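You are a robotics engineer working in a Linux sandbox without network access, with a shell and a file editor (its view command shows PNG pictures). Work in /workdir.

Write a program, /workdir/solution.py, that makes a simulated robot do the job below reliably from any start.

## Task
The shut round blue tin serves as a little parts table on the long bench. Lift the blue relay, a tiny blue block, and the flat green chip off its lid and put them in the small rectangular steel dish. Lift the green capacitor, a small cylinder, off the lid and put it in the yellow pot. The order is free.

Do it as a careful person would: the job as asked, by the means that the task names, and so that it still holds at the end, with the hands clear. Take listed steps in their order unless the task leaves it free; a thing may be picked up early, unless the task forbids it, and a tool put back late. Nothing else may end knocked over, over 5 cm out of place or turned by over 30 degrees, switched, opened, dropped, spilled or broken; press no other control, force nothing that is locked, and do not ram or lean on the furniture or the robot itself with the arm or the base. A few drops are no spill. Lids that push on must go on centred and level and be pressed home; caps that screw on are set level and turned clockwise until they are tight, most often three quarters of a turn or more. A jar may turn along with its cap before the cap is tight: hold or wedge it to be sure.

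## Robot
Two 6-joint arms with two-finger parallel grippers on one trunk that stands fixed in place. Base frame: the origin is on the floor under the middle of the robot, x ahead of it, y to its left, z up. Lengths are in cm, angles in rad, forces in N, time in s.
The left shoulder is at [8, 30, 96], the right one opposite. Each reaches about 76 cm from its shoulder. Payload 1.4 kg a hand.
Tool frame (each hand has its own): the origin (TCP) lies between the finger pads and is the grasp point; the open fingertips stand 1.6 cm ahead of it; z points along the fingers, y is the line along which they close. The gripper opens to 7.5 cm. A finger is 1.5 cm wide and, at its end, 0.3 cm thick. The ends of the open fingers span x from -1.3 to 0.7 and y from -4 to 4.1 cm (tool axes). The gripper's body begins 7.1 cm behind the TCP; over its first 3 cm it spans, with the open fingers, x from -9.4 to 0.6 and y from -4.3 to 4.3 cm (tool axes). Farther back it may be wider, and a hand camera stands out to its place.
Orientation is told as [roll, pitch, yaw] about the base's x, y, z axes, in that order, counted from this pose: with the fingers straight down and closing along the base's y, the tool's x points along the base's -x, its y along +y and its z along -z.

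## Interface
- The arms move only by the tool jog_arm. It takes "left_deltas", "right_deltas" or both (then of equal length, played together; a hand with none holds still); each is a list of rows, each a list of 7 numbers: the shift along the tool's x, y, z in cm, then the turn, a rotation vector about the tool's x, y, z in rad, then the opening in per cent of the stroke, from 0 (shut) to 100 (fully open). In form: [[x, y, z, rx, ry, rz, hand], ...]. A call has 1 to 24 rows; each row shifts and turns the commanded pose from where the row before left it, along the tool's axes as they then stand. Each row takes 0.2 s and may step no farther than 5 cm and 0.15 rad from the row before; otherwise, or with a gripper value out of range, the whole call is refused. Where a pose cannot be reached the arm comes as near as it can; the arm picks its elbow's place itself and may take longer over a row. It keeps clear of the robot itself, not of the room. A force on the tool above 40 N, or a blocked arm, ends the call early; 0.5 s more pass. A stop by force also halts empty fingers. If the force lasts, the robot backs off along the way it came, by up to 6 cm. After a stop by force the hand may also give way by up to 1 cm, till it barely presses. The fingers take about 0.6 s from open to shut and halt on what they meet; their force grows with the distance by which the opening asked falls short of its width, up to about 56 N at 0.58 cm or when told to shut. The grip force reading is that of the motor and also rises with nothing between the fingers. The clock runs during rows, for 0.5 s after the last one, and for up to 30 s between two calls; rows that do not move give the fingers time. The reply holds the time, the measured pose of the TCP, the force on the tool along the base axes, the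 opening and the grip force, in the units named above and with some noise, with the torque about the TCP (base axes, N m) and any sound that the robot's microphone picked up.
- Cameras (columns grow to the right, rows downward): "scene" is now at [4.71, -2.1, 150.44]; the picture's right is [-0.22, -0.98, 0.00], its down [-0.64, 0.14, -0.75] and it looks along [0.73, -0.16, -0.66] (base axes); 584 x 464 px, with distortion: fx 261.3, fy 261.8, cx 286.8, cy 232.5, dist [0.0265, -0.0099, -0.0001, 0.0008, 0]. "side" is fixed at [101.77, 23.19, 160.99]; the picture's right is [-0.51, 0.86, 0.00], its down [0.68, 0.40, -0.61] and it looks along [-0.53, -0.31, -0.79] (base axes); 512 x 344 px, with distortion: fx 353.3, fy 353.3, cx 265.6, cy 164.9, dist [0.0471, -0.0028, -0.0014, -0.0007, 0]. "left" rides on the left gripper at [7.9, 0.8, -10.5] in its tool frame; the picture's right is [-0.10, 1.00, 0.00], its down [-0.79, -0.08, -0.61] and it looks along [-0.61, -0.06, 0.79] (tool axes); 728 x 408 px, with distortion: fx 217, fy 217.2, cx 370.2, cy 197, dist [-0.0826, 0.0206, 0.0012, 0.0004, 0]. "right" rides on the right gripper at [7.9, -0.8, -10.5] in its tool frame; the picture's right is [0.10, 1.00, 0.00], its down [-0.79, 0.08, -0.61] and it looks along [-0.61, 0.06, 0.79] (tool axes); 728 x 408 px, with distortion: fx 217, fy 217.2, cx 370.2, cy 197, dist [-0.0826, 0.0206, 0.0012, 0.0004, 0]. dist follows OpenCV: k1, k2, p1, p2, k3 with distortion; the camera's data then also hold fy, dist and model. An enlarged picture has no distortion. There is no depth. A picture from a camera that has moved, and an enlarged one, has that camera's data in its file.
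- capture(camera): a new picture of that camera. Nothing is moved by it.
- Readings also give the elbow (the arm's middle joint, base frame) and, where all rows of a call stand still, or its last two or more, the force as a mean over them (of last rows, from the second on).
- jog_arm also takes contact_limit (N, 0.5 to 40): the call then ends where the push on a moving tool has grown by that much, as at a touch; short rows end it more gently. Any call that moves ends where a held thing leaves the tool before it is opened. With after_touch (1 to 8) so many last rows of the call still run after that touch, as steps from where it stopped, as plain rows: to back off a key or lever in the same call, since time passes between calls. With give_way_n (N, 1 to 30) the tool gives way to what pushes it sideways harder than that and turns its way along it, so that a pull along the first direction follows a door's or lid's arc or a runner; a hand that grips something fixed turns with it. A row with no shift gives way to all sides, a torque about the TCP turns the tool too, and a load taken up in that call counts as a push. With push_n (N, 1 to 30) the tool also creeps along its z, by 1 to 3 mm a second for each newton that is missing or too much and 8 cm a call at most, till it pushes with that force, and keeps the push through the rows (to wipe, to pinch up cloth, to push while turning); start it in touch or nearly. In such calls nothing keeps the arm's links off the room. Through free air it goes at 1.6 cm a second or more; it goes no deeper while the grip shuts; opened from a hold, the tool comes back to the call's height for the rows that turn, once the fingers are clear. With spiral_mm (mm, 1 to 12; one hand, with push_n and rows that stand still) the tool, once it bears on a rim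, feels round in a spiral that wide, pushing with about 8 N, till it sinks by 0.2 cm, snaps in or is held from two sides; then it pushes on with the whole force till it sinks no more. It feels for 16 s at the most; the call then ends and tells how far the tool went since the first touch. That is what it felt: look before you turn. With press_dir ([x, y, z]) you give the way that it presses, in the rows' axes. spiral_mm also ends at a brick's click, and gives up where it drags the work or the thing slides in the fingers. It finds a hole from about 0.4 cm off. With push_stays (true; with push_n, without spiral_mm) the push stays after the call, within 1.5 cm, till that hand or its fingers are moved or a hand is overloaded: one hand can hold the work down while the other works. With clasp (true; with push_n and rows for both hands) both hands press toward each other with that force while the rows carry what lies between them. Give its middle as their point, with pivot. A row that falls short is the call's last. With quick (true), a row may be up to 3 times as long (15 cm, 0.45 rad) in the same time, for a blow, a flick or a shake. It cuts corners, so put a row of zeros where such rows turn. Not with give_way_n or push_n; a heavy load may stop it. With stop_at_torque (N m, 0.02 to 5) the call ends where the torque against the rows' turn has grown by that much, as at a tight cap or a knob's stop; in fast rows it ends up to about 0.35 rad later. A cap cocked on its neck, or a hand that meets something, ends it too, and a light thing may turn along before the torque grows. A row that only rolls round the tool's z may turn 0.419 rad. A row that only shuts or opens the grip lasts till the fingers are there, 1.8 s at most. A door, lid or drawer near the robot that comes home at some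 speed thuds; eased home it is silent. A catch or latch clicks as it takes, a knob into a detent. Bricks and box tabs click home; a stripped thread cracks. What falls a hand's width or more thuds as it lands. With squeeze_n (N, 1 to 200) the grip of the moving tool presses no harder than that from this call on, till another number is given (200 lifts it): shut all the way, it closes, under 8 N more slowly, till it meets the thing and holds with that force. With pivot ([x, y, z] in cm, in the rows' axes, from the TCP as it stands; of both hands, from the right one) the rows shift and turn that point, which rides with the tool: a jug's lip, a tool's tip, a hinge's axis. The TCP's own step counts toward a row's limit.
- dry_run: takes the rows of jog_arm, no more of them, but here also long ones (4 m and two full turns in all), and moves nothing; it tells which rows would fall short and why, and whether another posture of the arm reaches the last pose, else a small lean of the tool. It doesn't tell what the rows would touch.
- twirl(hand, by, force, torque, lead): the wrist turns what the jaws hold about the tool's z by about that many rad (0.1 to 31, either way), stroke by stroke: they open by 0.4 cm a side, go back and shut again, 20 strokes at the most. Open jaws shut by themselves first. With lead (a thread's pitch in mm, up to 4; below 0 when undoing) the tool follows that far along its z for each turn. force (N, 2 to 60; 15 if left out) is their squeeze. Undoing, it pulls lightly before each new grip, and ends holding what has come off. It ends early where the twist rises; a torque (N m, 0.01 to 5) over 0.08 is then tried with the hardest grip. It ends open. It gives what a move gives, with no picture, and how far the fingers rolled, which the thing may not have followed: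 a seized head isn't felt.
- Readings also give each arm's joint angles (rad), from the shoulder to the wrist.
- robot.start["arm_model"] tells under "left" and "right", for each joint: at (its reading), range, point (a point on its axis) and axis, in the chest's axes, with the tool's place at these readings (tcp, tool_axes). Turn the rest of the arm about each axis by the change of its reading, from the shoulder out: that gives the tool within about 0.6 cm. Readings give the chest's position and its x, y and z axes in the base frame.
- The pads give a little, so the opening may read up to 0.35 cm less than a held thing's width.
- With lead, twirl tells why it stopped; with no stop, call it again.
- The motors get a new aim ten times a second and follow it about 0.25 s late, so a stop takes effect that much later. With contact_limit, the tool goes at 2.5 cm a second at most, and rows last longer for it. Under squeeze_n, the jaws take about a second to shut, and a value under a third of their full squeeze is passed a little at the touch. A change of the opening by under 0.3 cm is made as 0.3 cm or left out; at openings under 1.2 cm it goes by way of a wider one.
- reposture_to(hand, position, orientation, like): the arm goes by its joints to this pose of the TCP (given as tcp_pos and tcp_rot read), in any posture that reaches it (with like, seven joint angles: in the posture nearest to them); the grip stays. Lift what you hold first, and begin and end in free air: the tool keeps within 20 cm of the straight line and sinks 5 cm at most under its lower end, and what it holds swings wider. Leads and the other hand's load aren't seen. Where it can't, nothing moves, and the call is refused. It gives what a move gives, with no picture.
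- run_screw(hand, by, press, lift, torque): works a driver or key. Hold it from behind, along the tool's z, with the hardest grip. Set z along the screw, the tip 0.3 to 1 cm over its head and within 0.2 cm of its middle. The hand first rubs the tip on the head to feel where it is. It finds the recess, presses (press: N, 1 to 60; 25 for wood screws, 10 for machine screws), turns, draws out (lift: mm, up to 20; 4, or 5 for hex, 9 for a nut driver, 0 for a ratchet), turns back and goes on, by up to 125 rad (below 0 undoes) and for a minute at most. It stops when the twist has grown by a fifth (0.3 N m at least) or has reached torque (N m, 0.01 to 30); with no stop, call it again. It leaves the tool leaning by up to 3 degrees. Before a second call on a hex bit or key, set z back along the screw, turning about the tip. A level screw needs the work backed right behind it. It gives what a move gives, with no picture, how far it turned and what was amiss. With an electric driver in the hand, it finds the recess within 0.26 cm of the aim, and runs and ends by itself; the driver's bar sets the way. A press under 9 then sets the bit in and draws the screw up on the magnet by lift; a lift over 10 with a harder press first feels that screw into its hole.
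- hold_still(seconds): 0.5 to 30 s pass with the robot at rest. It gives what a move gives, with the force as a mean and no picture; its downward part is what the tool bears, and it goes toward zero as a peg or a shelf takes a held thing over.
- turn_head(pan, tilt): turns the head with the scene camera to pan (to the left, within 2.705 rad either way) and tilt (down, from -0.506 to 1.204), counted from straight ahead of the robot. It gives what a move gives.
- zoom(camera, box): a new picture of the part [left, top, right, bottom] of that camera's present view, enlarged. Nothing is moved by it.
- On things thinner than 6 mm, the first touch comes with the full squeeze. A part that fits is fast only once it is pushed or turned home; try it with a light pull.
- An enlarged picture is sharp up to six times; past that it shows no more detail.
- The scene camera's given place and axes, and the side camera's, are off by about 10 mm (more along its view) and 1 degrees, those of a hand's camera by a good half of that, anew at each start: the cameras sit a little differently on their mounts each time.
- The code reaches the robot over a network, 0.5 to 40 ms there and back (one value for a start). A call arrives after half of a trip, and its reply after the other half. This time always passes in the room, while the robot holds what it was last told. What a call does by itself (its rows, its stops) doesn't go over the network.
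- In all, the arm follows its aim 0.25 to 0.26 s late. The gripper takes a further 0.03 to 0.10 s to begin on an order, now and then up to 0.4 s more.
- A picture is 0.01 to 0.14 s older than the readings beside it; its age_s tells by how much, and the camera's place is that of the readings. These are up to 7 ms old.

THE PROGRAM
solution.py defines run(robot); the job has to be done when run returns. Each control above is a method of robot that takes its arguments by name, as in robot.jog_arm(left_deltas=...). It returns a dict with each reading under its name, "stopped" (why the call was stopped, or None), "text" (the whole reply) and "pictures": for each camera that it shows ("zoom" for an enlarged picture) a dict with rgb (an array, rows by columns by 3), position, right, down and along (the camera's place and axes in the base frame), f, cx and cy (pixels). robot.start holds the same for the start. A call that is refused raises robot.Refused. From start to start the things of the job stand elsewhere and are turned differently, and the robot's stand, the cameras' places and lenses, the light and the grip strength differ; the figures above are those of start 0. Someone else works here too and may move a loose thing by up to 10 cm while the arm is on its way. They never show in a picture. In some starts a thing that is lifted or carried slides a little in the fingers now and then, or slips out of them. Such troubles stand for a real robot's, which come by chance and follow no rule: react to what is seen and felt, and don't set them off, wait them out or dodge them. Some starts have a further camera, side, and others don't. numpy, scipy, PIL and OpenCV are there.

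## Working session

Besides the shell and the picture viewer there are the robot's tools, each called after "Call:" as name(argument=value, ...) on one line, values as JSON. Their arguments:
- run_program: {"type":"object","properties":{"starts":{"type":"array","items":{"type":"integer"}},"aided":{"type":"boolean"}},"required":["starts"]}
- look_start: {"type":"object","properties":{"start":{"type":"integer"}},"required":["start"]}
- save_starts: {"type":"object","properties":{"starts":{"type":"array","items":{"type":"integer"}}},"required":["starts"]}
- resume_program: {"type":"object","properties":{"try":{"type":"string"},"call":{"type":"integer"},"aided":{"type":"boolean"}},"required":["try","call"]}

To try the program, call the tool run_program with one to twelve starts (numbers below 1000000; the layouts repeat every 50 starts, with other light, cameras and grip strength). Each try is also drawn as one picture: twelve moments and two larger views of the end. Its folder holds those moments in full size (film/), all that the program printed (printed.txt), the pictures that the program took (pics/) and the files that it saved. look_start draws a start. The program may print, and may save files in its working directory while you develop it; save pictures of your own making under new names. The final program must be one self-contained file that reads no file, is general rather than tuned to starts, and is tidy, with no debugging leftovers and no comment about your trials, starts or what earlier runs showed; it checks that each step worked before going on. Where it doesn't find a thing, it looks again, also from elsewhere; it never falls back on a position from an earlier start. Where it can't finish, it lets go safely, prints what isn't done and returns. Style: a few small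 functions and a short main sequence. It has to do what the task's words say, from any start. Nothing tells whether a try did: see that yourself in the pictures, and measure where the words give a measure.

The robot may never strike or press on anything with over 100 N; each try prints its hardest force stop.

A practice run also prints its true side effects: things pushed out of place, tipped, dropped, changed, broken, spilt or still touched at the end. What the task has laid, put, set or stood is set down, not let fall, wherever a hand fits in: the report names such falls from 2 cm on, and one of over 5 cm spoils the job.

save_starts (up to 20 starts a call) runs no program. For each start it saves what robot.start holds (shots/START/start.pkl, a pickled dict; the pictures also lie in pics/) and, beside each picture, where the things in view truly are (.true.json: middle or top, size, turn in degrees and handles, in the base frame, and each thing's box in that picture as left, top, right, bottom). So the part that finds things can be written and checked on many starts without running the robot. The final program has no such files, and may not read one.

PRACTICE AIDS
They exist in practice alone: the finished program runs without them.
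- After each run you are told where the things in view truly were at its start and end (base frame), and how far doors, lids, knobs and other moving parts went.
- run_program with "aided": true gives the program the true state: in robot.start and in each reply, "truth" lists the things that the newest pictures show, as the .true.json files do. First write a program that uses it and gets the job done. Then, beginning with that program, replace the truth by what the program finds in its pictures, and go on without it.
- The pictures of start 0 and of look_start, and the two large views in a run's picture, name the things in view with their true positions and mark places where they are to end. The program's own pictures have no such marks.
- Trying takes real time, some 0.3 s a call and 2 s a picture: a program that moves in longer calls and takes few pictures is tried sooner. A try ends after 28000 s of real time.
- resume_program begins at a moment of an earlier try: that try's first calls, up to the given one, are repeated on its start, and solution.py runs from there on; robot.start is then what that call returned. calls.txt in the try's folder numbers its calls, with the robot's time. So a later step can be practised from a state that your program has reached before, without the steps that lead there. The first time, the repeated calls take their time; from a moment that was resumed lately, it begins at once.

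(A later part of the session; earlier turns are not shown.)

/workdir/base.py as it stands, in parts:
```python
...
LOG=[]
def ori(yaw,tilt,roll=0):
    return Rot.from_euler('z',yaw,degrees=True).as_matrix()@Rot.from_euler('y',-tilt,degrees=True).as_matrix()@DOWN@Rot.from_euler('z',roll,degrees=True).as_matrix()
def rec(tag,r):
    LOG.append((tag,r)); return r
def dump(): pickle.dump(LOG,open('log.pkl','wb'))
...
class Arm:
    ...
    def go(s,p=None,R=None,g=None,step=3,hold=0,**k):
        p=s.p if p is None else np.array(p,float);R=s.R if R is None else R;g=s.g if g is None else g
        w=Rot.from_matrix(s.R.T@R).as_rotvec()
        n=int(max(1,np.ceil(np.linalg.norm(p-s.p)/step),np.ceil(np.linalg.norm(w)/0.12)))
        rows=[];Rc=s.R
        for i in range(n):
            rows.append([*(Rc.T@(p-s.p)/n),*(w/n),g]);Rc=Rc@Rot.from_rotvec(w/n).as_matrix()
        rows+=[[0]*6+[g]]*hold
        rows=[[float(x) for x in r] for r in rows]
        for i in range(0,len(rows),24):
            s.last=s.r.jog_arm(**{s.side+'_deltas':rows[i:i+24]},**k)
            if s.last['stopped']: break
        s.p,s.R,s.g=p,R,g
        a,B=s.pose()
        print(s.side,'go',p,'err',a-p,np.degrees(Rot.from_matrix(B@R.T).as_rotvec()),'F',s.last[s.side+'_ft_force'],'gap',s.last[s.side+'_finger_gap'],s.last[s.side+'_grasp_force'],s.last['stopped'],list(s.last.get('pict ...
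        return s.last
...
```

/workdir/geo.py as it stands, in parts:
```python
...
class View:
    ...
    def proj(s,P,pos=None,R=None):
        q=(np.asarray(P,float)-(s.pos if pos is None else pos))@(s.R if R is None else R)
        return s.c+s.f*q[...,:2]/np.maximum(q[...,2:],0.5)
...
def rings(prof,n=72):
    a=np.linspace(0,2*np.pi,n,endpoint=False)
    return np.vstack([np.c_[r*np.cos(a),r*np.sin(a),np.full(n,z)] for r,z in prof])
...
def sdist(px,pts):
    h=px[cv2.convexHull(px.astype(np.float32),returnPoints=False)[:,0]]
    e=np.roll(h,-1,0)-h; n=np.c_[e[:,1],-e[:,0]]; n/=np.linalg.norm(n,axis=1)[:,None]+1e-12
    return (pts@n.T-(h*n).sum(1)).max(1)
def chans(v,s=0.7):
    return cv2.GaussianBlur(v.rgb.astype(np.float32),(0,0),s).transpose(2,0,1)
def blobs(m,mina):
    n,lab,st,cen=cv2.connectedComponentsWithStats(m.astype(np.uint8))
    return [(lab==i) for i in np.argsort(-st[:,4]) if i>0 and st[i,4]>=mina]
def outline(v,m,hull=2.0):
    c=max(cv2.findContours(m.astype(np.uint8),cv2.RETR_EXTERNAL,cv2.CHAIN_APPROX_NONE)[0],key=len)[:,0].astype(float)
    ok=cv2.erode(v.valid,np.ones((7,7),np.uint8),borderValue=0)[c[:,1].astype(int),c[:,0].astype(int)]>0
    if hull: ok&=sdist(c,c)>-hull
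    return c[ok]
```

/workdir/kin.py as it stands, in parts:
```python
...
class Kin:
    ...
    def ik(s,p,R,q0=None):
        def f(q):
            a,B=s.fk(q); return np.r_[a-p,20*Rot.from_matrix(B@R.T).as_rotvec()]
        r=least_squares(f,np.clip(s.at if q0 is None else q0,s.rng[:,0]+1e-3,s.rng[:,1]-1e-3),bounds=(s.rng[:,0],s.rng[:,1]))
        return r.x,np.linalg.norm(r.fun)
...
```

View /workdir/v/a.png

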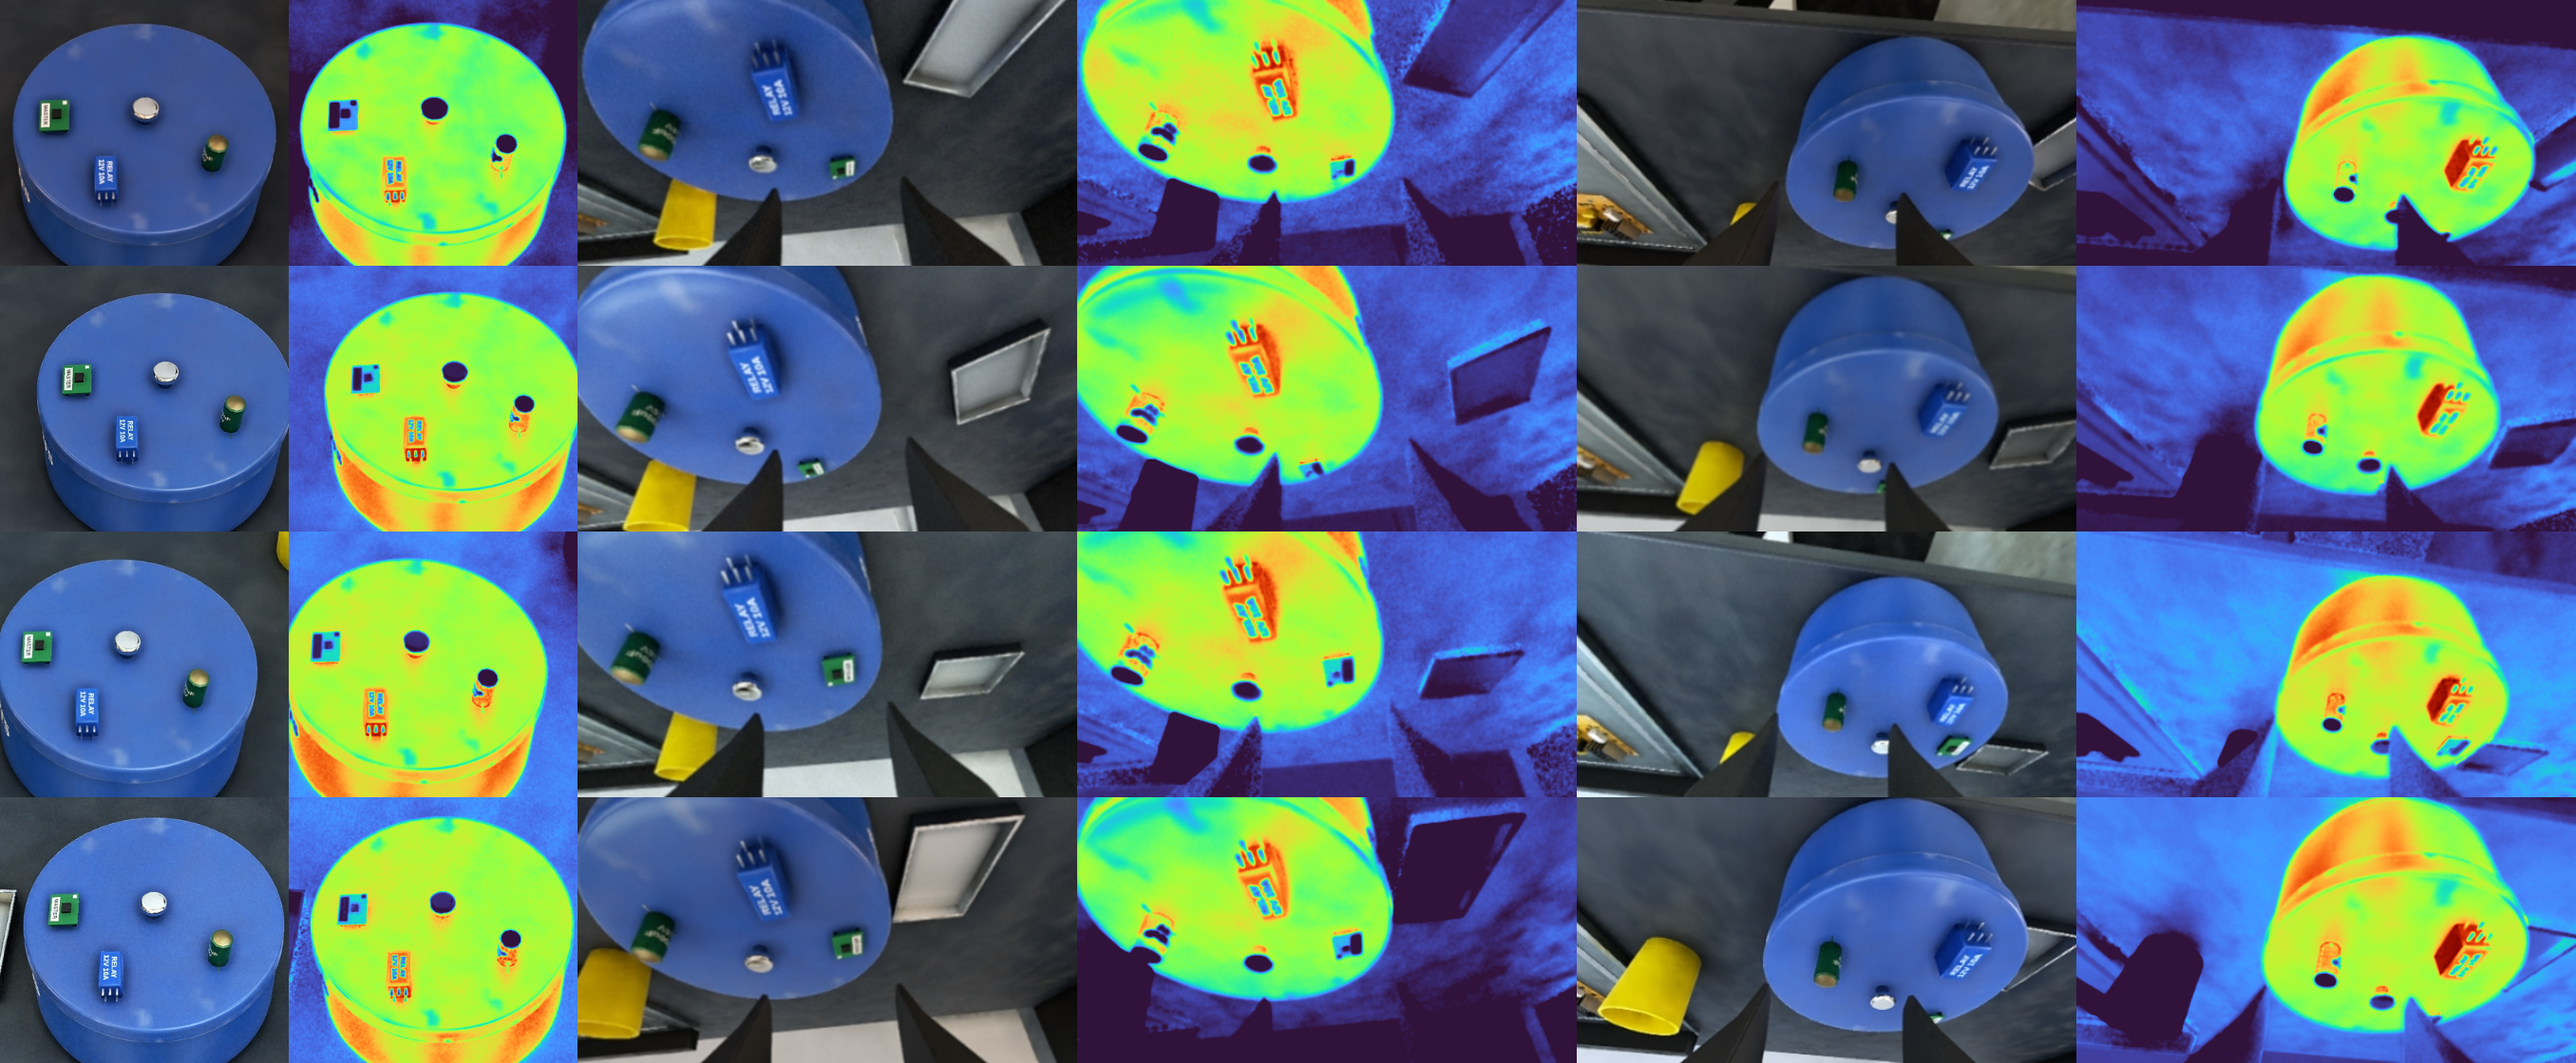

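```bash
cd /workdir; cat > ana1.py <<'E'
from geo import *
import sys
def TINM(a=(10.1,86.45,9.8)): return rings([(a[0],a[1]),(a[0],85.1),(a[2],78)],96)
CAP=rings([(0.73,-1.4),(0.73,1.1),(0.3,1.4)],24)
POT=rings([(3.75,88),(3.5,78)],48)
def masks(v):
    r,g,b=chans(v)
    tin=((b-np.maximum(r,g))>22)&((b-r)/(b+r+10)>0.27)
    grn=(g>1.15*b)&(g>1.3*r)&(g>20)
    yel=(np.minimum(r,g)-b>50)&(b<0.45*g)
    return tin,grn,yel
def near(v,m,P,mina=20):
    c=v.proj(P); bs=blobs(m,mina)
    if not bs: return None
    d=[np.linalg.norm(np.argwhere(b)[:,::-1].mean(0)-c) for b in bs]
    return bs[int(np.argmin(d))]
for s in (2,3,4,7):
    L=pickle.load(open(f'runs/004_start{s}/log.pkl','rb'))
    T={t['name']:t for t in L[0][1]['truth']}
    tin=np.array(T['lid']['centre'])*[1,1,0]; cap=np.array(T['bulged capacitor']['centre'])
    for tag,r in L[1:]:
        if '_g' in tag or tag[-1]=='6': continue
        v=View(list(r['pictures'].values())[0]); mt,mg,my=masks(v)
        o=outline(v,blobs(mt,100)[0]); cb=near(v,mg,cap)
        cc=np.argwhere(cb)[:,::-1].mean(0)
        tool=Rot.identity()
        if tag!='z_tin':
            sg=1 if 'left' in tag else -1
            C=Rot.from_matrix(np.column_stack([[-0.1*sg,1,0],[-0.79,-0.08*sg,-0.61],[-0.61,-0.06*sg,0.79]])).as_matrix()
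            Rt=v.R@C.T; tip=v.pos+Rt@(np.array([0,0,1.6])-[7.9,0.8*sg,-10.5])
        else: tip=tin+[0,0,87];Rt=np.eye(3)
        def pose(x):
            Q=Rot.from_rotvec(x[3:]).as_matrix(); return tip+x[:3]+Q@(v.pos-tip),Q@v.R
        def f(x):
            p,R=pose(x)
            return np.r_[sdist(v.proj(TINM()+tin,p,R),o)+0.4,(v.proj(cap-[0,0,0.2],p,R)-cc)*1.0,x[:3]*0.1]
        x=least_squares(f,np.zeros(6),loss='soft_l1').x
        q=least_squares(f,x,loss='cauchy',f_scale=0.7); x=q.x
        print(s,tag.ljust(7),'tip',tip,'dtip',x[:3],'rot',np.degrees(x[3:]),'in tool',np.degrees(Rt.T@x[3:]),'res %.2f'%np.median(abs(q.fun)),len(o),q.fun[-5:-3])
E
python3 ana1.py
```

```text
2 z_tin   tip [50. -4. 87.] dtip [ 0.28 -0.52 -0.07] rot [-0.23 -0.01  0.28] in tool [-0.23 -0.01  0.28] res 0.38 942 [-0.94 -4.38]
2 left0   tip [46.3  13.84 96.31] dtip [ 0.45 -0.46  0.73] rot [ 2.94 -1.37 -1.01] in tool [-2.52 -0.56  2.21] res 0.39 464 [2.25 0.09]
2 left1   tip [45.49  2.65 96.53] dtip [ 0.18 -0.47  0.31] rot [ 1.61 -1.29  0.69] in tool [-2.1  -0.49  0.27] res 0.43 418 [-0.46  0.16]
2 left2   tip [45.65  3.01 96.54] dtip [ 0.01 -0.63  0.31] rot [ 1.58 -1.95  2.12] in tool [-2.39 -1.96 -1.12] res 0.33 391 [0.65 0.2 ]
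2 left3   tip [48.32  1.9  91.62] dtip [-0.07 -0.7   0.39] rot [ 1.58 -1.87  0.89] in tool [-1.81 -1.88 -0.05] res 0.50 446 [ 1.92 -0.2 ]
2 left4   tip [44.71  0.12 91.59] dtip [ 0.1  -0.66  0.16] rot [ 1.28 -2.85  2.12] in tool [-1.99 -2.86 -1.47] res 0.40 484 [0.97 0.19]
2 left5   tip [45.   -0.22 90.94] dtip [-0.1  -0.3   0.25] rot [ 1.02 -3.05  0.29] in tool [-1.77 -2.55  0.88] res 0.42 409 [ 1.56 -0.27]
2 left7   tip [42.38 11.55 90.87] dtip [5.17 1.52 0.39] rot [  1.27  -1.88 -18.51] in tool [ 4.1  -0.48 18.19] res 0.42 324 [-84.78  21.6 ]
2 right0  tip [ 46.45 -22.09  96.43] dtip [ 0.54 -0.6   0.87] rot [-3.99  4.4   0.61] in tool [ 2.28  5.25 -1.7 ] res 0.49 436 [-0.01 -4.17]
2 right1  tip [ 45.62 -10.84  96.43] dtip [-0.14 -1.3  -0.49] rot [-2.67  4.39 -1.41] in tool [1.14 5.1  1.03] res 0.56 454 [0.06 0.11]
2 right2  tip [ 45.98 -10.98  96.37] dtip [-0.25 -1.47 -0.87] rot [-2.06  2.53  0.79] in tool [ 1.44  2.55 -1.65] res 0.48 436 [1.41 2.69]
2 right3  tip [48.63 -9.89 91.65] dtip [-0.42 -1.21 -0.81] rot [-1.99  2.19  0.85] in tool [ 1.36  2.2  -1.68] res 0.72 494 [1.95 4.25]
2 right4  tip [44.88 -8.09 91.07] dtip [-0.37 -1.72 -0.79] rot [-2.41  2.21 -0.86] in tool [ 2.56  2.2  -0.12] res 0.49 530 [0.04 2.17]
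2 right5  tip [45.04 -7.63 91.16] dtip [-0.28 -1.61 -1.13] rot [-2.24  3.27 -0.95] in tool [1.36 3.84 0.19] res 0.63 529 [-0.24 -0.86]
2 right7  tip [ 42.71 -19.49  91.06] dtip [-0.17 -1.57  0.67] rot [-2.31  6.67 -1.64] in tool [-2.29  6.37  2.6 ] res 0.37 312 [-0.11 -5.66]
3 z_tin   tip [55. -4. 87.] dtip [-0.98  1.13  1.42] rot [0.14 0.41 3.38] in tool [0.14 0.41 3.38] res 0.37 949 [-3.   -0.84]
3 left0   tip [51.53 13.84 96.55] dtip [-0.01 -0.14 -0.24] rot [2.13 3.21 0.26] in tool [-1.23  3.65  0.24] res 0.47 452 [ 1.88 -2.07]
3 left1   tip [50.61  2.52 96.96] dtip [ 0.42  0.09 -0.67] rot [ 2.81  2.97 -1.36] in tool [-0.55  3.89  1.76] res 0.40 472 [0.34 0.07]
3 left2   tip [50.76  3.01 96.71] dtip [ 0.36  0.22 -0.74] rot [3.34 2.95 1.  ] in tool [-3.41  2.96  0.67] res 0.43 424 [ 1.16 -0.25]
3 left3   tip [53.42  1.89 91.91] dtip [ 0.28  0.27 -0.82] rot [ 2.82  2.8  -1.22] in tool [-1.93  2.8   2.39] res 0.51 473 [ 3.27 -0.29]
3 left4   tip [49.72  0.17 91.76] dtip [ 0.17  0.51 -0.92] rot [2.73 1.57 1.01] in tool [-2.91  1.57  0.12] res 0.54 525 [1.53 0.12]
3 left5   tip [49.95 -0.17 90.88] dtip [-0.05  0.08 -1.09] rot [2.53 0.84 3.76] in tool [-3.9   1.65 -1.82] res 0.48 474 [ 2.77 -4.41]
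3 left7   tip [47.6  11.54 90.82] dtip [-0.4   0.28 -0.21] rot [-0.09  3.54  0.08] in tool [ 2.37  2.46 -0.94] res 0.36 316 [-89.99   1.71]
3 right0  tip [ 51.42 -21.97  96.22] dtip [0.7  0.91 1.23] rot [-3.04 -1.93  2.34] in tool [ 2.18 -1.11 -3.52] res 0.61 472 [ 0.07 -4.73]
3 right1  tip [ 50.57 -10.63  96.64] dtip [-0.7   0.55 -0.07] rot [-0.08 -3.41  0.9 ] in tool [ 0.95 -3.04 -1.51] res 0.88 420 [-0.12  4.69]
3 right2  tip [ 51.02 -11.    96.53] dtip [-0.48  0.71 -0.22] rot [ 0.43 -4.07  0.42] in tool [-0.59 -4.07 -0.19] res 0.48 404 [0.17 5.23]
3 right3  tip [ 53.5  -10.15  91.78] dtip [-0.09  0.79 -0.09] rot [ 0.4  -3.89  4.92] in tool [-2.69 -3.88 -4.15] res 0.60 475 [6.68 0.39]
3 right4  tip [49.86 -8.32 91.16] dtip [-0.24  0.45 -0.39] rot [ 0.71 -4.17  1.87] in tool [-1.35 -4.17 -1.44] res 0.40 557 [2.1  1.86]
3 right5  tip [49.97 -7.85 91.11] dtip [-0.77  0.62 -0.12] rot [ 1.2  -4.38 -1.26] in tool [ 1.   -4.52  0.84] res 0.62 446 [-0.37  2.87]
3 right7  tip [ 47.67 -19.42  91.  ] dtip [-0.01  0.22  1.57] rot [-3.19 -0.33  1.39] in tool [ 1.88  2.01 -2.16] res 0.72 337 [ 0.78 -7.2 ]
4 z_tin   tip [55. -4. 87.] dtip [-0.83 -1.68  1.79] rot [-1.04 -0.38  2.47] in tool [-1.04 -0.38  2.47] res 0.36 978 [-3.66  0.01]
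4 left0   tip [51.62 13.94 96.43] dtip [0.36 0.35 0.68] rot [ 0.85 -0.89  0.91] in tool [-1.32 -0.65 -0.4 ] res 0.34 458 [ 1.24 -1.81]
4 left1   tip [50.77  2.49 96.59] dtip [0.71 0.04 0.31] rot [ 0.37 -0.66  0.46] in tool [-0.75 -0.44 -0.13] res 0.44 390 [-0.1  -0.11]
4 left2   tip [50.83  2.94 96.64] dtip [0.31 0.27 0.34] rot [ 0.41 -0.91  1.81] in tool [-1.22 -0.92 -1.38] res 0.39 408 [0.16 0.04]
4 left3   tip [53.87  1.86 91.61] dtip [0.29 0.39 0.35] rot [ 0.24 -0.92 -0.38] in tool [-0.03 -0.92  0.45] res 0.51 464 [2.61 0.21]
4 left4   tip [49.85  0.   91.36] dtip [0.44 0.4  0.02] rot [ 0.06 -1.83  0.47] in tool [-0.24 -1.83 -0.42] res 0.40 530 [0.8 0.7]
4 left5   tip [50.14 -0.33 90.85] dtip [0.55 0.62 0.33] rot [-0.18 -2.35 -2.21] in tool [ 0.78 -2.29  2.14] res 0.46 414 [ 2.03 -0.13]
4 left7   tip [47.39 11.48 90.81] dtip [0.3  0.08 0.31] rot [-0.76 -1.04  1.68] in tool [-0.75 -1.28 -1.52] res 0.40 326 [-72.41  26.93]
4 right0  tip [ 51.32 -21.99  96.57] dtip [-0.18 -0.28  0.92] rot [-3.56  3.19  2.72] in tool [ 1.34  3.98 -3.56] res 0.55 440 [ 0.26 -2.81]
4 right1  tip [ 50.56 -10.66  96.78] dtip [-0.73 -1.02 -0.41] rot [-2.24  2.6   1.36] in tool [ 0.24  3.31 -1.62] res 0.48 461 [0.03 2.08]
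4 right2  tip [ 50.75 -11.12  96.08] dtip [-0.7  -0.87 -0.47] rot [-2.13  2.55  2.9 ] in tool [ 0.55  2.54 -3.56] res 0.39 473 [0.73 1.43]
4 right3  tip [53.53 -9.97 91.52] dtip [-0.75 -0.92 -0.44] rot [-1.8   2.45  4.72] in tool [-0.6   2.45 -5.02] res 0.49 529 [4.24 1.19]
4 right4  tip [49.78 -8.01 90.86] dtip [-0.68 -1.09 -0.2 ] rot [-2.07  2.3   2.18] in tool [ 1.1   2.27 -2.81] res 0.39 534 [0.25 0.89]
4 right5  tip [49.9  -7.62 91.08] dtip [-1.03 -1.17 -0.78] rot [-2.15  2.26  0.55] in tool [ 0.71  2.85 -1.18] res 0.40 538 [-0.35  1.31]
4 right7  tip [ 47.59 -19.36  90.91] dtip [-0.46 -0.94  1.33] rot [-3.45  5.05  0.6 ] in tool [-1.22  6.02 -0.21] res 0.38 321 [-0.11 -5.1 ]
7 z_tin   tip [50.  1. 87.] dtip [-0.48  0.43  0.31] rot [0.14 0.27 2.29] in tool [0.14 0.27 2.29] res 0.37 959 [-2.7  -2.11]
7 left0   tip [46.24 18.92 96.29] dtip [-0.04  0.17  0.01] rot [ 1.72 -2.04 -1.21] in tool [-1.5  -1.52  2.  ] res 0.50 460 [ 1.57 -2.06]
7 left1   tip [45.52  7.59 96.42] dtip [ 0.29 -0.24 -0.24] rot [ 1.46 -2.3  -1.84] in tool [-1.25 -1.44  2.69] res 0.51 381 [ 0.9  -0.09]
7 left2   tip [45.84  7.91 96.62] dtip [ 0.05 -0.27 -0.19] rot [ 1.79 -1.97 -0.87] in tool [-1.15 -1.95  1.65] res 0.44 382 [1.85 0.1 ]
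7 left3   tip [48.57  6.82 91.99] dtip [-0.03 -0.29 -0.17] rot [ 1.58 -2.12 -1.64] in tool [-0.59 -2.1   2.22] res 0.43 437 [ 3.49 -0.81]
7 left4   tip [44.76  4.99 91.53] dtip [-0.1  -0.24 -0.51] rot [ 1.18 -3.02 -0.33] in tool [-0.96 -3.02  0.76] res 0.42 514 [1.98 0.23]
7 left5   tip [45.    4.72 91.27] dtip [-0.15  0.04 -0.33] rot [ 0.41 -4.58 -1.12] in tool [-0.91 -4.19  2.02] res 0.44 354 [ 1.95 -1.6 ]
7 left7   tip [42.57 16.54 91.06] dtip [ 0.28  0.62 -0.05] rot [-0.12 -1.72 -2.67] in tool [-0.13 -1.3   2.89] res 0.35 302 [-90.88  17.62]
7 right0  tip [ 46.25 -16.83  96.31] dtip [2.08 0.61 0.14] rot [-4.05 -0.74  3.94] in tool [ 2.16  0.35 -5.27] res 0.45 491 [-0.35 -4.41]
7 right1  tip [45.54 -5.76 96.43] dtip [ 1.27  0.38 -0.98] rot [-1.16 -1.1   1.69] in tool [ 0.62 -0.49 -2.19] res 0.58 448 [-0.19  2.75]
7 right2  tip [45.78 -6.09 96.67] dtip [ 1.24 -0.12 -0.97] rot [-1.42 -1.94  2.89] in tool [-0.14 -1.91 -3.24] res 0.44 438 [0.71 4.02]
7 right3  tip [48.31 -4.97 91.56] dtip [ 1.01  0.06 -1.07] rot [-1.53 -2.79  3.14] in tool [-0.1  -2.8  -3.48] res 0.74 497 [0.06 6.77]
7 right4  tip [44.74 -3.26 91.21] dtip [ 1.3  -0.23 -1.31] rot [-0.81 -2.04  2.06] in tool [-0.04 -2.05 -2.21] res 0.49 550 [0.1  2.03]
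7 right5  tip [45.08 -2.78 91.19] dtip [ 1.24  0.13 -1.05] rot [-0.75 -2.99  1.31] in tool [ 0.63 -2.59 -2.03] res 0.56 437 [0.02 4.63]
7 right7  tip [ 42.62 -14.51  91.19] dtip [1.5  0.39 0.14] rot [-3.69  0.57  2.87] in tool [ 1.12  2.97 -3.48] res 0.59 349 [ 0.78 -6.47]
```

```bash
cd /workdir; cat > base.py.new <<'E'
E
rm base.py.new; sed -i 's/^        print(s.side,.go.*$/        print("%s"%p,"e",a-p,np.degrees(Rot.from_matrix(B@R.T).as_rotvec()).round(1),"F",s.last[s.side+"_ft_force"],"g",s.last[s.side+"_finger_gap"],s.last[s.side+"_grasp_force"],s.last["stopped"] or "",s.last["clock"])/' base.py
cat base.py > solution.py; cat >> solution.py <<'E'
def run(robot):
    st=rec('start',robot.start)
    T={t['name']:t for t in st['truth']}
    tin=np.array(T['lid']['centre'])
    A=Arm(robot,'left')
    A.go([40,30,99],ori(0,12))
    A.go(tin+[-8,16,8],ori(-45,20))
    A.go(tin+[-4,2,7],ori(-15,26))
    print('hold')
    for i in range(4): A.go()
    for g in (60,25,45): A.go(g=g)
    A.go(tin+[3,-2,7],ori(0,40))
    rec('a',robot.capture(camera='left'))
    print('steps down')
    for i in range(8): A.go(A.p-[0,0,0.2])
    print('steps x')
    for i in range(6): A.go(A.p+[0.2,0,0])
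    for i in range(6): A.go(A.p-[0.2,0,0])
    A.go(A.p-[0,0,2])
    print('touch')
    for i in range(9):
        A.go(A.p-[0,0,0.3])
        rec('t%d'%i,robot.capture(camera='left'))
    for i in range(3): A.go()
    A.go(A.p+[0,0,4])
    print('limit')
    A.go(A.p-[0,0,4],step=0.3,contact_limit=4)
    print(A.last['text'][:300])
    A.go();A.go()
    A.go(A.p+[0,0,8])
    dump()
E
```

```text
(no output)
```

Call:
run_program(starts=[3], aided=true)

```text
start 3: the program ran to its end; ended at 40 s after 59 calls; force stops 0; side effects: none; picture: runs/005_start3/film.png
truly, at the start (base frame, cm): bulged capacitor middle [50.9, -8.9, 88.2], turned 180.0 degrees; yellow pot middle [71.9, -25.1, 83.0], turned -152.0 degrees; relay middle [48.7, -1.0, 87.8], turned -180.0 degrees; screw dish middle [61.6, 20.3, 78.9], turned 23.0 degrees; memory chip middle [55.0, 2.8, 87.3], turned -180.0 degrees; lid middle [55.0, -4.0, 86.8], turned -180.0 degrees; biscuit tin middle [55.0, -4.0, 82.2], turned -180.0 degrees; power board middle [74.0, -53.0, 81.3], turned -87.0 degrees
truly, at the end (base frame, cm): bulged capacitor middle [50.9, -8.9, 88.2], turned 180.0 degrees; yellow pot middle [71.9, -25.1, 83.0], turned -152.0 degrees; relay middle [48.7, -1.0, 87.8], turned -180.0 degrees; screw dish middle [61.6, 20.3, 78.9], turned 23.0 degrees; memory chip middle [55.0, 2.8, 87.3], turned -180.0 degrees; lid middle [55.0, -4.0, 86.8], turned -180.0 degrees; biscuit tin middle [55.0, -4.0, 82.2], turned -180.0 degrees; power board middle [74.0, -53.0, 81.3], turned -87.0 degrees
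5, -3.6, 0.9] g 3.39 0.2  24.1
[58.4 -6.  92.2] e [-7.28  4.14 -1.03] [  2.2  14.4 -14.1] F [7.2, -6.0, 1.2] g 3.39 0.1  24.9
[58.2 -6.  92.2] e [-7.28  4.23 -0.89] [  2.1  14.3 -14.1] F [11.6, -8.5, 2.1] g 3.39 0.0  25.6
[58.  -6.  92.2] e [-7.21  4.26 -0.86] [  2.1  14.3 -14.1] F [8.3, -5.9, 1.9] g 3.39 0.0  26.3
[58.  -6.  90.2] e [-7.49  4.27 -0.51] [  1.8  13.8 -14.2] F [9.2, -6.2, 2.2] g 3.39 0.1  27.1
touch
[58.  -6.  89.9] e [-7.5   4.27 -0.26] [  1.7  13.6 -14.1] F [10.1, -8.3, 3.2] g 3.39 0.0  27.8
[58.  -6.  89.6] e [-7.5   4.27 -0.03] [  1.8  13.6 -14.2] F [2.0, -0.5, 1.5] g 3.39 0.1  28.6
[58.  -6.  89.3] e [-7.51  4.28  0.28] [  1.6  13.2 -14.2] F [7.0, -3.4, 3.6] g 3.39 0.1  29.4
[58. -6. 89.] e [-7.54  4.28  0.53] [  1.4  13.1 -14.2] F [-2.1, 2.7, 2.8] g 3.39 0.0  30.2
[58.  -6.  88.7] e [-7.54  4.27  0.85] [  1.4  12.9 -14.1] F [6.3, -4.2, 4.3] g 3.39 0.1  31.0
[58.  -6.  88.4] e [-7.54  4.29  1.12] [  1.3  12.6 -14.2] F [6.7, -4.2, 5.9] g 3.39 0.0  31.8
[58.  -6.  88.1] e [-7.56  4.29  1.42] [  1.2  12.5 -14.2] F [7.1, -4.7, 6.7] g 3.39 0.1  32.6
[58.  -6.  87.8] e [-7.59  4.28  1.7 ] [  1.   12.2 -14.2] F [5.1, -4.2, 6.4] g 3.39 0.0  33.4
[58.  -6.  87.5] e [-7.61  4.3   1.99] [  0.9  11.8 -14.3] F [4.1, -2.6, 7.8] g 3.39 0.1  34.1
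[58.  -6.  87.5] e [-7.61  4.3   1.99] [  0.9  11.8 -14.3] F [4.3, -2.6, 6.8] g 3.39 0.1  34.9
[58.  -6.  87.5] e [-7.61  4.3   1.99] [  0.9  11.8 -14.3] F [3.8, -1.5, 7.0] g 3.39 0.0  35.7
[58.  -6.  87.5] e [-7.61  4.3   1.99] [  0.9  11.8 -14.3] F [3.9, -3.2, 7.0] g 3.39 0.1  36.4
[58.  -6.  91.5] e [-7.2   4.17  0.25] [  1.4  12.9 -14.1] F [-12.4, 9.6, -4.5] g 3.39 0.1  37.4
limit
[58.  -6.  87.5] e [-7.13  4.14  4.44] [  1.3  12.7 -14.1] F [1.9, -0.6, 1.1] g 3.39 0.1 stopped in row 2 (left hand): the force on the tool changed by as much as was asked; the commanded pose now lies on the row's line, as far along as the tool got 38.2
clock: 38.2
left_tcp_pos: [50.87, -1.86, 91.94]
left_tcp_rot: [-0.005, -0.476, -0.244]
left_ft_force: [1.9, -0.6, 1.1]
left_moment: [0.03, 0.03, -0.02]
left_finger_gap: 3.39
left_grasp_force: 0.1
left_joint angles: [0.642, 0.951, 0.0, 0.698, 1.047, 1.744, 0.356]
left_elbow: [24.82, 15.9, 111.28]
rig
[58.  -6.  87.5] e [-7.11  4.03  4.83] [  1.3  12.8 -14.2] F [2.6, -1.3, 1.0] g 3.39 0.0  38.9
[58.  -6.  87.5] e [-7.08  4.07  4.81] [  1.3  12.8 -14.2] F [-1.4, 1.2, 0.5] g 3.39 0.0  39.7
[58.  -6.  95.5] e [-6.51  3.79 -0.66] [  0.7  11.6 -14.1] F [-4.1, 2.5, 1.1] g 3.39 0.0  40.4
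```

```bash
cd /workdir; cat runs/005_start3/printed.txt
```

```text
[40. 30. 99.] e [-0.17  0.31 -0.77] [0.1 0.9 0.3] F [-1.4, -0.7, -2.2] g 7.5 0.1  1.4
[47.  12.  94.8] e [0.   0.28 0.18] [ 0.1 -0.1  0.5] F [-10.2, 4.7, -3.6] g 7.5 0.0  3.3
[51.  -2.  93.8] e [ 0.28 -0.12  0.81] [-1.2 -1.5 -0.2] F [-5.6, 4.2, -1.5] g 7.5 0.0  5.0
hold
[51.  -2.  93.8] e [-0.07  0.13  0.55] [-0.5 -0.5 -0.2] F [-6.2, 5.0, -1.8] g 7.5 0.0  5.8
[51.  -2.  93.8] e [0.05 0.06 0.78] [-0.8 -0.8 -0.2] F [-6.1, 4.6, -0.8] g 7.5 0.0  6.5
[51.  -2.  93.8] e [0.05 0.06 0.78] [-0.8 -0.8 -0.2] F [-6.9, 4.7, -1.4] g 7.5 0.0  7.2
[51.  -2.  93.8] e [0.05 0.06 0.78] [-0.8 -0.8 -0.2] F [-5.7, 5.2, -1.4] g 7.5 0.1  8.0
[51.  -2.  93.8] e [-0.03  0.11  0.33] [-0.4 -0.2 -0. ] F [-1.3, 0.8, 0.0] g 4.5 0.0  8.9
[51.  -2.  93.8] e [-0.04  0.1  -0.04] [-0.2  0.  -0.2] F [-0.5, 1.2, -0.2] g 1.9 0.1  9.9
[51.  -2.  93.8] e [-0.13  0.27 -0.93] [ 0.4  0.9 -0.1] F [4.1, -2.6, -0.3] g 3.39 0.1  10.8
[58.  -6.  93.8] e [-6.84  4.09 -0.19] [  1.7  13.5 -14.3] F [-2.4, 2.1, -1.2] g 3.39 0.0  11.5
steps down
[58.  -6.  93.6] e [-6.79  4.03 -0.37] [  1.8  13.7 -14.3] F [2.2, -1.8, 1.3] g 3.39 0.1  12.3
[58.  -6.  93.4] e [-6.92  4.08 -1.  ] [  2.2  14.5 -14.2] F [8.5, -4.5, 0.6] g 3.39 0.1  13.1
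[58.  -6.  93.2] e [-6.89  4.06 -0.92] [  2.2  14.4 -14.2] F [7.0, -5.0, 1.2] g 3.39 0.1  13.8
[58. -6. 93.] e [-6.88  4.03 -0.74] [  2.   14.1 -14.2] F [3.6, -1.6, 2.3] g 3.39 0.1  14.5
[58.  -6.  92.8] e [-7.07  4.16 -0.93] [  2.2  14.4 -14.2] F [10.6, -7.2, 1.5] g 3.39 0.0  15.3
[58.  -6.  92.6] e [-7.    4.13 -0.88] [  2.   14.2 -14.3] F [6.8, -3.9, 1.2] g 3.39 0.1  16.0
[58.  -6.  92.4] e [-7.03  4.15 -0.95] [  2.2  14.4 -14.2] F [7.4, -5.4, 1.4] g 3.39 0.0  16.7
[58.  -6.  92.2] e [-7.14  4.21 -0.87] [  2.1  14.3 -14.3] F [9.2, -7.1, 1.0] g 3.39 0.1  17.5
steps x
[58.2 -6.  92.2] e [-7.12  4.08 -0.2 ] [  1.6  13.5 -14.2] F [-3.3, 2.7, -0.8] g 3.39 0.1  18.2
[58.4 -6.  92.2] e [-6.94  3.79  0.61] [  1.   12.3 -14.2] F [4.0, -2.6, 3.1] g 3.39 0.1  18.9
[58.6 -6.  92.2] e [-7.1   3.82  0.29] [  1.2  12.7 -14.3] F [-7.8, 4.4, -2.3] g 3.39 0.1  19.7
[58.8 -6.  92.2] e [-7.11  3.77  0.33] [  1.1  12.5 -14.2] F [-6.0, 5.4, -1.4] g 3.39 0.1  20.4
[59.  -6.  92.2] e [-7.04  3.69  0.15] [  1.   12.4 -14.2] F [-9.1, 5.4, -1.5] g 3.39 0.0  21.2
[59.2 -6.  92.2] e [-7.17  3.64 -0.14] [  1.3  12.9 -14.1] F [-6.5, 4.1, -1.4] g 3.39 0.2  21.9
[59.  -6.  92.2] e [-7.21  3.78 -0.95] [  1.9  14.  -14. ] F [5.0, -3.7, 0.5] g 3.39 0.0  22.6
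[58.8 -6.  92.2] e [-7.15  3.86 -1.1 ] [  2.   14.2 -14.1] F [9.0, -6.0, 1.2] g 3.39 0.0  23.4
[58.6 -6.  92.2] e [-7.28  3.98 -0.85] [  2.   14.1 -14.1] F [6.5, -3.6, 0.9] g 3.39 0.2  24.1
[58.4 -6.  92.2] e [-7.28  4.14 -1.03] [  2.2  14.4 -14.1] F [7.2, -6.0, 1.2] g 3.39 0.1  24.9
[58.2 -6.  92.2] e [-7.28  4.23 -0.89] [  2.1  14.3 -14.1] F [11.6, -8.5, 2.1] g 3.39 0.0  25.6
[58.  -6.  92.2] e [-7.21  4.26 -0.86] [  2.1  14.3 -14.1] F [8.3, -5.9, 1.9] g 3.39 0.0  26.3
[58.  -6.  90.2] e [-7.49  4.27 -0.51] [  1.8  13.8 -14.2] F [9.2, -6.2, 2.2] g 3.39 0.1  27.1
touch
[58.  -6.  89.9] e [-7.5   4.27 -0.26] [  1.7  13.6 -14.1] F [10.1, -8.3, 3.2] g 3.39 0.0  27.8
[58.  -6.  89.6] e [-7.5   4.27 -0.03] [  1.8  13.6 -14.2] F [2.0, -0.5, 1.5] g 3.39 0.1  28.6
[58.  -6.  89.3] e [-7.51  4.28  0.28] [  1.6  13.2 -14.2] F [7.0, -3.4, 3.6] g 3.39 0.1  29.4
[58. -6. 89.] e [-7.54  4.28  0.53] [  1.4  13.1 -14.2] F [-2.1, 2.7, 2.8] g 3.39 0.0  30.2
[58.  -6.  88.7] e [-7.54  4.27  0.85] [  1.4  12.9 -14.1] F [6.3, -4.2, 4.3] g 3.39 0.1  31.0
[58.  -6.  88.4] e [-7.54  4.29  1.12] [  1.3  12.6 -14.2] F [6.7, -4.2, 5.9] g 3.39 0.0  31.8
[58.  -6.  88.1] e [-7.56  4.29  1.42] [  1.2  12.5 -14.2] F [7.1, -4.7, 6.7] g 3.39 0.1  32.6
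[58.  -6.  87.8] e [-7.59  4.28  1.7 ] [  1.   12.2 -14.2] F [5.1, -4.2, 6.4] g 3.39 0.0  33.4
[58.  -6.  87.5] e [-7.61  4.3   1.99] [  0.9  11.8 -14.3] F [4.1, -2.6, 7.8] g 3.39 0.1  34.1
[58.  -6.  87.5] e [-7.61  4.3   1.99] [  0.9  11.8 -14.3] F [4.3, -2.6, 6.8] g 3.39 0.1  34.9
[58.  -6.  87.5] e [-7.61  4.3   1.99] [  0.9  11.8 -14.3] F [3.8, -1.5, 7.0] g 3.39 0.0  35.7
[58.  -6.  87.5] e [-7.61  4.3   1.99] [  0.9  11.8 -14.3] F [3.9, -3.2, 7.0] g 3.39 0.1  36.4
[58.  -6.  91.5] e [-7.2   4.17  0.25] [  1.4  12.9 -14.1] F [-12.4, 9.6, -4.5] g 3.39 0.1  37.4
limit
[58.  -6.  87.5] e [-7.13  4.14  4.44] [  1.3  12.7 -14.1] F [1.9, -0.6, 1.1] g 3.39 0.1 stopped in row 2 (left hand): the force on the tool changed by as much as was asked; the commanded pose now lies on the row's line, as far along as the tool got 38.2
clock: 38.2
left_tcp_pos: [50.87, -1.86, 91.94]
left_tcp_rot: [-0.005, -0.476, -0.244]
left_ft_force: [1.9, -0.6, 1.1]
left_moment: [0.03, 0.03, -0.02]
left_finger_gap: 3.39
left_grasp_force: 0.1
left_joint angles: [0.642, 0.951, 0.0, 0.698, 1.047, 1.744, 0.356]
left_elbow: [24.82, 15.9, 111.28]
rig
[58.  -6.  87.5] e [-7.11  4.03  4.83] [  1.3  12.8 -14.2] F [2.6, -1.3, 1.0] g 3.39 0.0  38.9
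[58.  -6.  87.5] e [-7.08  4.07  4.81] [  1.3  12.8 -14.2] F [-1.4, 1.2, 0.5] g 3.39 0.0  39.7
[58.  -6.  95.5] e [-6.51  3.79 -0.66] [  0.7  11.6 -14.1] F [-4.1, 2.5, 1.1] g 3.39 0.0  40.4
```

```bash
cd /workdir; sed -n 1,20p runs/005_start3/calls.txt; sed -i 's/^        s.p,s.R,s.g=p,R,g$/        s.p,s.R,s.g=p,R,g; LOG.append(("mv",dict(s.last,cmd=(p,R),side=s.side)))/; s/^        print("%s"%p.*$/        pass/' base.py
cat base.py > solution.py; cat >> solution.py <<'E'
def run(robot):
    st=rec('start',robot.start)
    T={t['name']:t for t in st['truth']}
    tin=np.array(T['lid']['centre'])
    A=Arm(robot,'left')
    A.go([40,30,99],ori(0,12))
    A.go(tin+[-8,16,8],ori(-45,20))
    A.go(tin+[-4,6,9],ori(-15,30))
    for i in range(4): A.go()
    for g in (60,25,45): A.go(g=g)
    for i in range(3): A.go(hold=8)
    for i in range(2): 
        A.last=robot.hold_still(seconds=2); LOG.append(("mv",dict(A.last,cmd=(A.p,A.R),side='left')))
    for i in range(8): A.go(A.p-[0,0,0.2])
    for i in range(5): A.go(A.p+[0.2,0,0])
    for i in range(5): A.go(A.p-[0.2,0,0])
    for i in range(8): A.go(A.p+[0,0,0.2])
    for i in range(2):
        A.go(A.p-[0,0,3],step=0.2); A.go(); A.go(A.p+[0,0,3],step=0.2);A.go()
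    print(robot.dry_run(left_deltas=[[0,0,3,0,0,0,45]]*3))
    print(robot.dry_run(left_deltas=[[-3,0,0,0,0,0,45]]*5))
    r=robot.jog_arm(left_deltas=[[-3,0,0,0,0,0,45]]*5); print(r['text'][:500]); print({k:v for k,v in r.items() if k not in('text','truth')})
    r=robot.jog_arm(left_deltas=[[0,0,0,0,0,0,45]]); print(r['text'][:200])
    dump()
E
cat > trk.py <<'E'
from kin import *
import sys
np.set_printoptions(precision=2,suppress=True,linewidth=200)
L=pickle.load(open(sys.argv[1],'rb'))
K={s:Kin(L[0][1],s) for s in('left','right')}
for tag,r in L:
    if tag!='mv': continue
    s=r['side'];p,R=r['cmd'];q=np.array(r[s+'_joint angles'])[J]
    qc,e=K[s].ik(p,R,q)
    print('%.1f'%r['clock'],p,'e',np.array(r[s+'_tcp_pos'])-p,'dq',((q-qc)*1000).round().astype(int),'F',r[s+'_ft_force'],r[s+'_finger_gap'],r['stopped'] or '')
E
```

```text
1 1.4 s jog_arm
2 3.3 s jog_arm
3 5.0 s jog_arm
4 5.8 s jog_arm
5 6.5 s jog_arm
6 7.2 s jog_arm
7 8.0 s jog_arm
8 8.9 s jog_arm
9 9.9 s jog_arm
10 10.8 s jog_arm
11 11.5 s jog_arm
12 11.6 s capture
13 12.3 s jog_arm
14 13.1 s jog_arm
15 13.8 s jog_arm
16 14.5 s jog_arm
17 15.3 s jog_arm
18 16.0 s jog_arm
19 16.7 s jog_arm
20 17.5 s jog_arm
```

Call:
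run_program(starts=[3], aided=true)

```text
start 3: the program ran to its end; ended at 61 s after 53 calls; force stops 0; side effects: none; picture: runs/006_start3/film.png
truly, at the start (base frame, cm): bulged capacitor middle [50.9, -8.9, 88.2], turned 180.0 degrees; yellow pot middle [71.9, -25.1, 83.0], turned -152.0 degrees; relay middle [48.7, -1.0, 87.8], turned -180.0 degrees; screw dish middle [61.6, 20.3, 78.9], turned 23.0 degrees; memory chip middle [55.0, 2.8, 87.3], turned -180.0 degrees; lid middle [55.0, -4.0, 86.8], turned -180.0 degrees; biscuit tin middle [55.0, -4.0, 82.2], turned -180.0 degrees; power board middle [74.0, -53.0, 81.3], turned -87.0 degrees
truly, at the end (base frame, cm): bulged capacitor middle [50.9, -8.9, 88.2], turned 180.0 degrees; yellow pot middle [71.9, -25.1, 83.0], turned -152.0 degrees; relay middle [48.7, -1.0, 87.8], turned -180.0 degrees; screw dish middle [61.6, 20.3, 78.9], turned 23.0 degrees; memory chip middle [60.8, 0.4, 87.2], turned -173.0 degrees; lid middle [55.0, -4.0, 86.8], turned -180.0 degrees; biscuit tin middle [55.0, -4.0, 82.2], turned -180.0 degrees; power board middle [74.0, -53.0, 81.3], turned -87.0 degrees
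: -180.0, 'tilt': 4, 'foot_top_z': [86.7, 88.9]}, {'name': 'screw dish', 'centre': [61.6, 20.3, 78.9], 'size': [10.0, 8.0, 1.8], 'yaw': 23.0, 'tilt': 0, 'foot_top_z': [78.0, 79.8]}, {'name': 'memory chip', 'centre': [60.8, 0.4, 87.2], 'size': [2.8, 2.2, 0.9], 'yaw': -173.0, 'tilt': 4, 'foot_top_z': [86.6, 87.8]}, {'name': 'lid', 'centre': [55.0, -4.0, 86.8], 'size': [20.2, 20.2, 3.4], 'yaw': -180.0, 'tilt': 0, 'foot_top_z': [85.1, 88.5], 'handles': [[55.0, -4.0, 88.0]]}, {'name': 'biscuit tin', 'centre': [55.0, -4.0, 82.2], 'size': [19.6, 19.6, 8.5], 'yaw': -180.0, 'tilt': 0, 'foot_top_z': [78.0, 86.5]}, {'name': 'power board', 'centre': [74.0, -53.0, 81.3], 'size': [17.0, 12.0, 2.7], 'yaw': -87.0, 'tilt': 0, 'foot_top_z': [80.0, 82.7]}], 'pictures': {}}
clock: 60.2
left_tcp_pos: [53.53, 1.02, 98.08]
left_tcp_rot: [-0.011, -0.55, -0.255]
left_ft_force: [-4.7, 2.4, -0.3]
left_moment: [-0.07, -0.07, 0.04]
left_finger_gap: 3.39
left_grasp_force: 0.1
left_joint angles: [0.572, 1.031, 0.0, 0.312, 1.267, 1.724, 0.272]
left_elbow: [26.7, 16.7, 109.59]
left hand out of reach, approached as far as the arm can: row 2 (row 2: the arm can't take that pose from this posture; short by 3.0 cm and 0.0 rad)
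right_tcp_pos: [39.62, -30.02, 88.41]
right_tcp_rot: [0
{'stopped': None, 'clock': 60.2, 'left_tcp_pos': [53.53, 1.02, 98.08], 'left_tcp_rot': [-0.011, -0.55, -0.255], 'left_ft_force': [-4.7, 2.4, -0.3], 'left_moment': [-0.07, -0.07, 0.04], 'left_finger_gap': 3.39, 'left_grasp_force': 0.1, 'left_joint angles': [0.572, 1.031, 0.0, 0.312, 1.267, 1.724, 0.272], 'left_elbow': [26.7, 16.7, 109.59], 'left hand out of reach, approached as far as the arm can': "row 2 (row 2: the arm can't take that pose from this posture; short by 3.0 cm and 0.0 rad)", 'right_tcp_pos': [39.62, -30.02, 88.41], 'right_tcp_rot': [0.009, 0.003, 0.0], 'right_ft_force': [0.4, -0.7, -0.3], 'right_moment': [-0.02, 0.01, -0.01], 'right_finger_gap': 7.5, 'right_grasp_force': 0.1, 'right_joint angles': [-0.005, 0.468, 0.0, 1.63, 1.047, 1.562, -0.003], 'right_elbow': [19.91, -30.1, 119.61], "left joints allow a turn about the tool's z of": [0.0, -1.745], 'chest position': [0.01, -0.0, 96.01], 'chest axes': [[1.0, 0.0, 0.0], [0.0, 1.0, 0.0], [0.0, 0.0, 1.0]], 'head pan, tilt': [-0.012, 0.979], 'pictures': {}}
clock: 60.9
left_tcp_pos: [53.26, 1.22, 97.42]
left_tcp_rot: [-0.002, -0.527, -0.258]
left_ft_force: [-5.1, 2.5, -1.9]
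left_mean force: [-4.06, 2.11, -0.85]
left_moment: [-0.07, -0.08, 0.02]
left_fing
```

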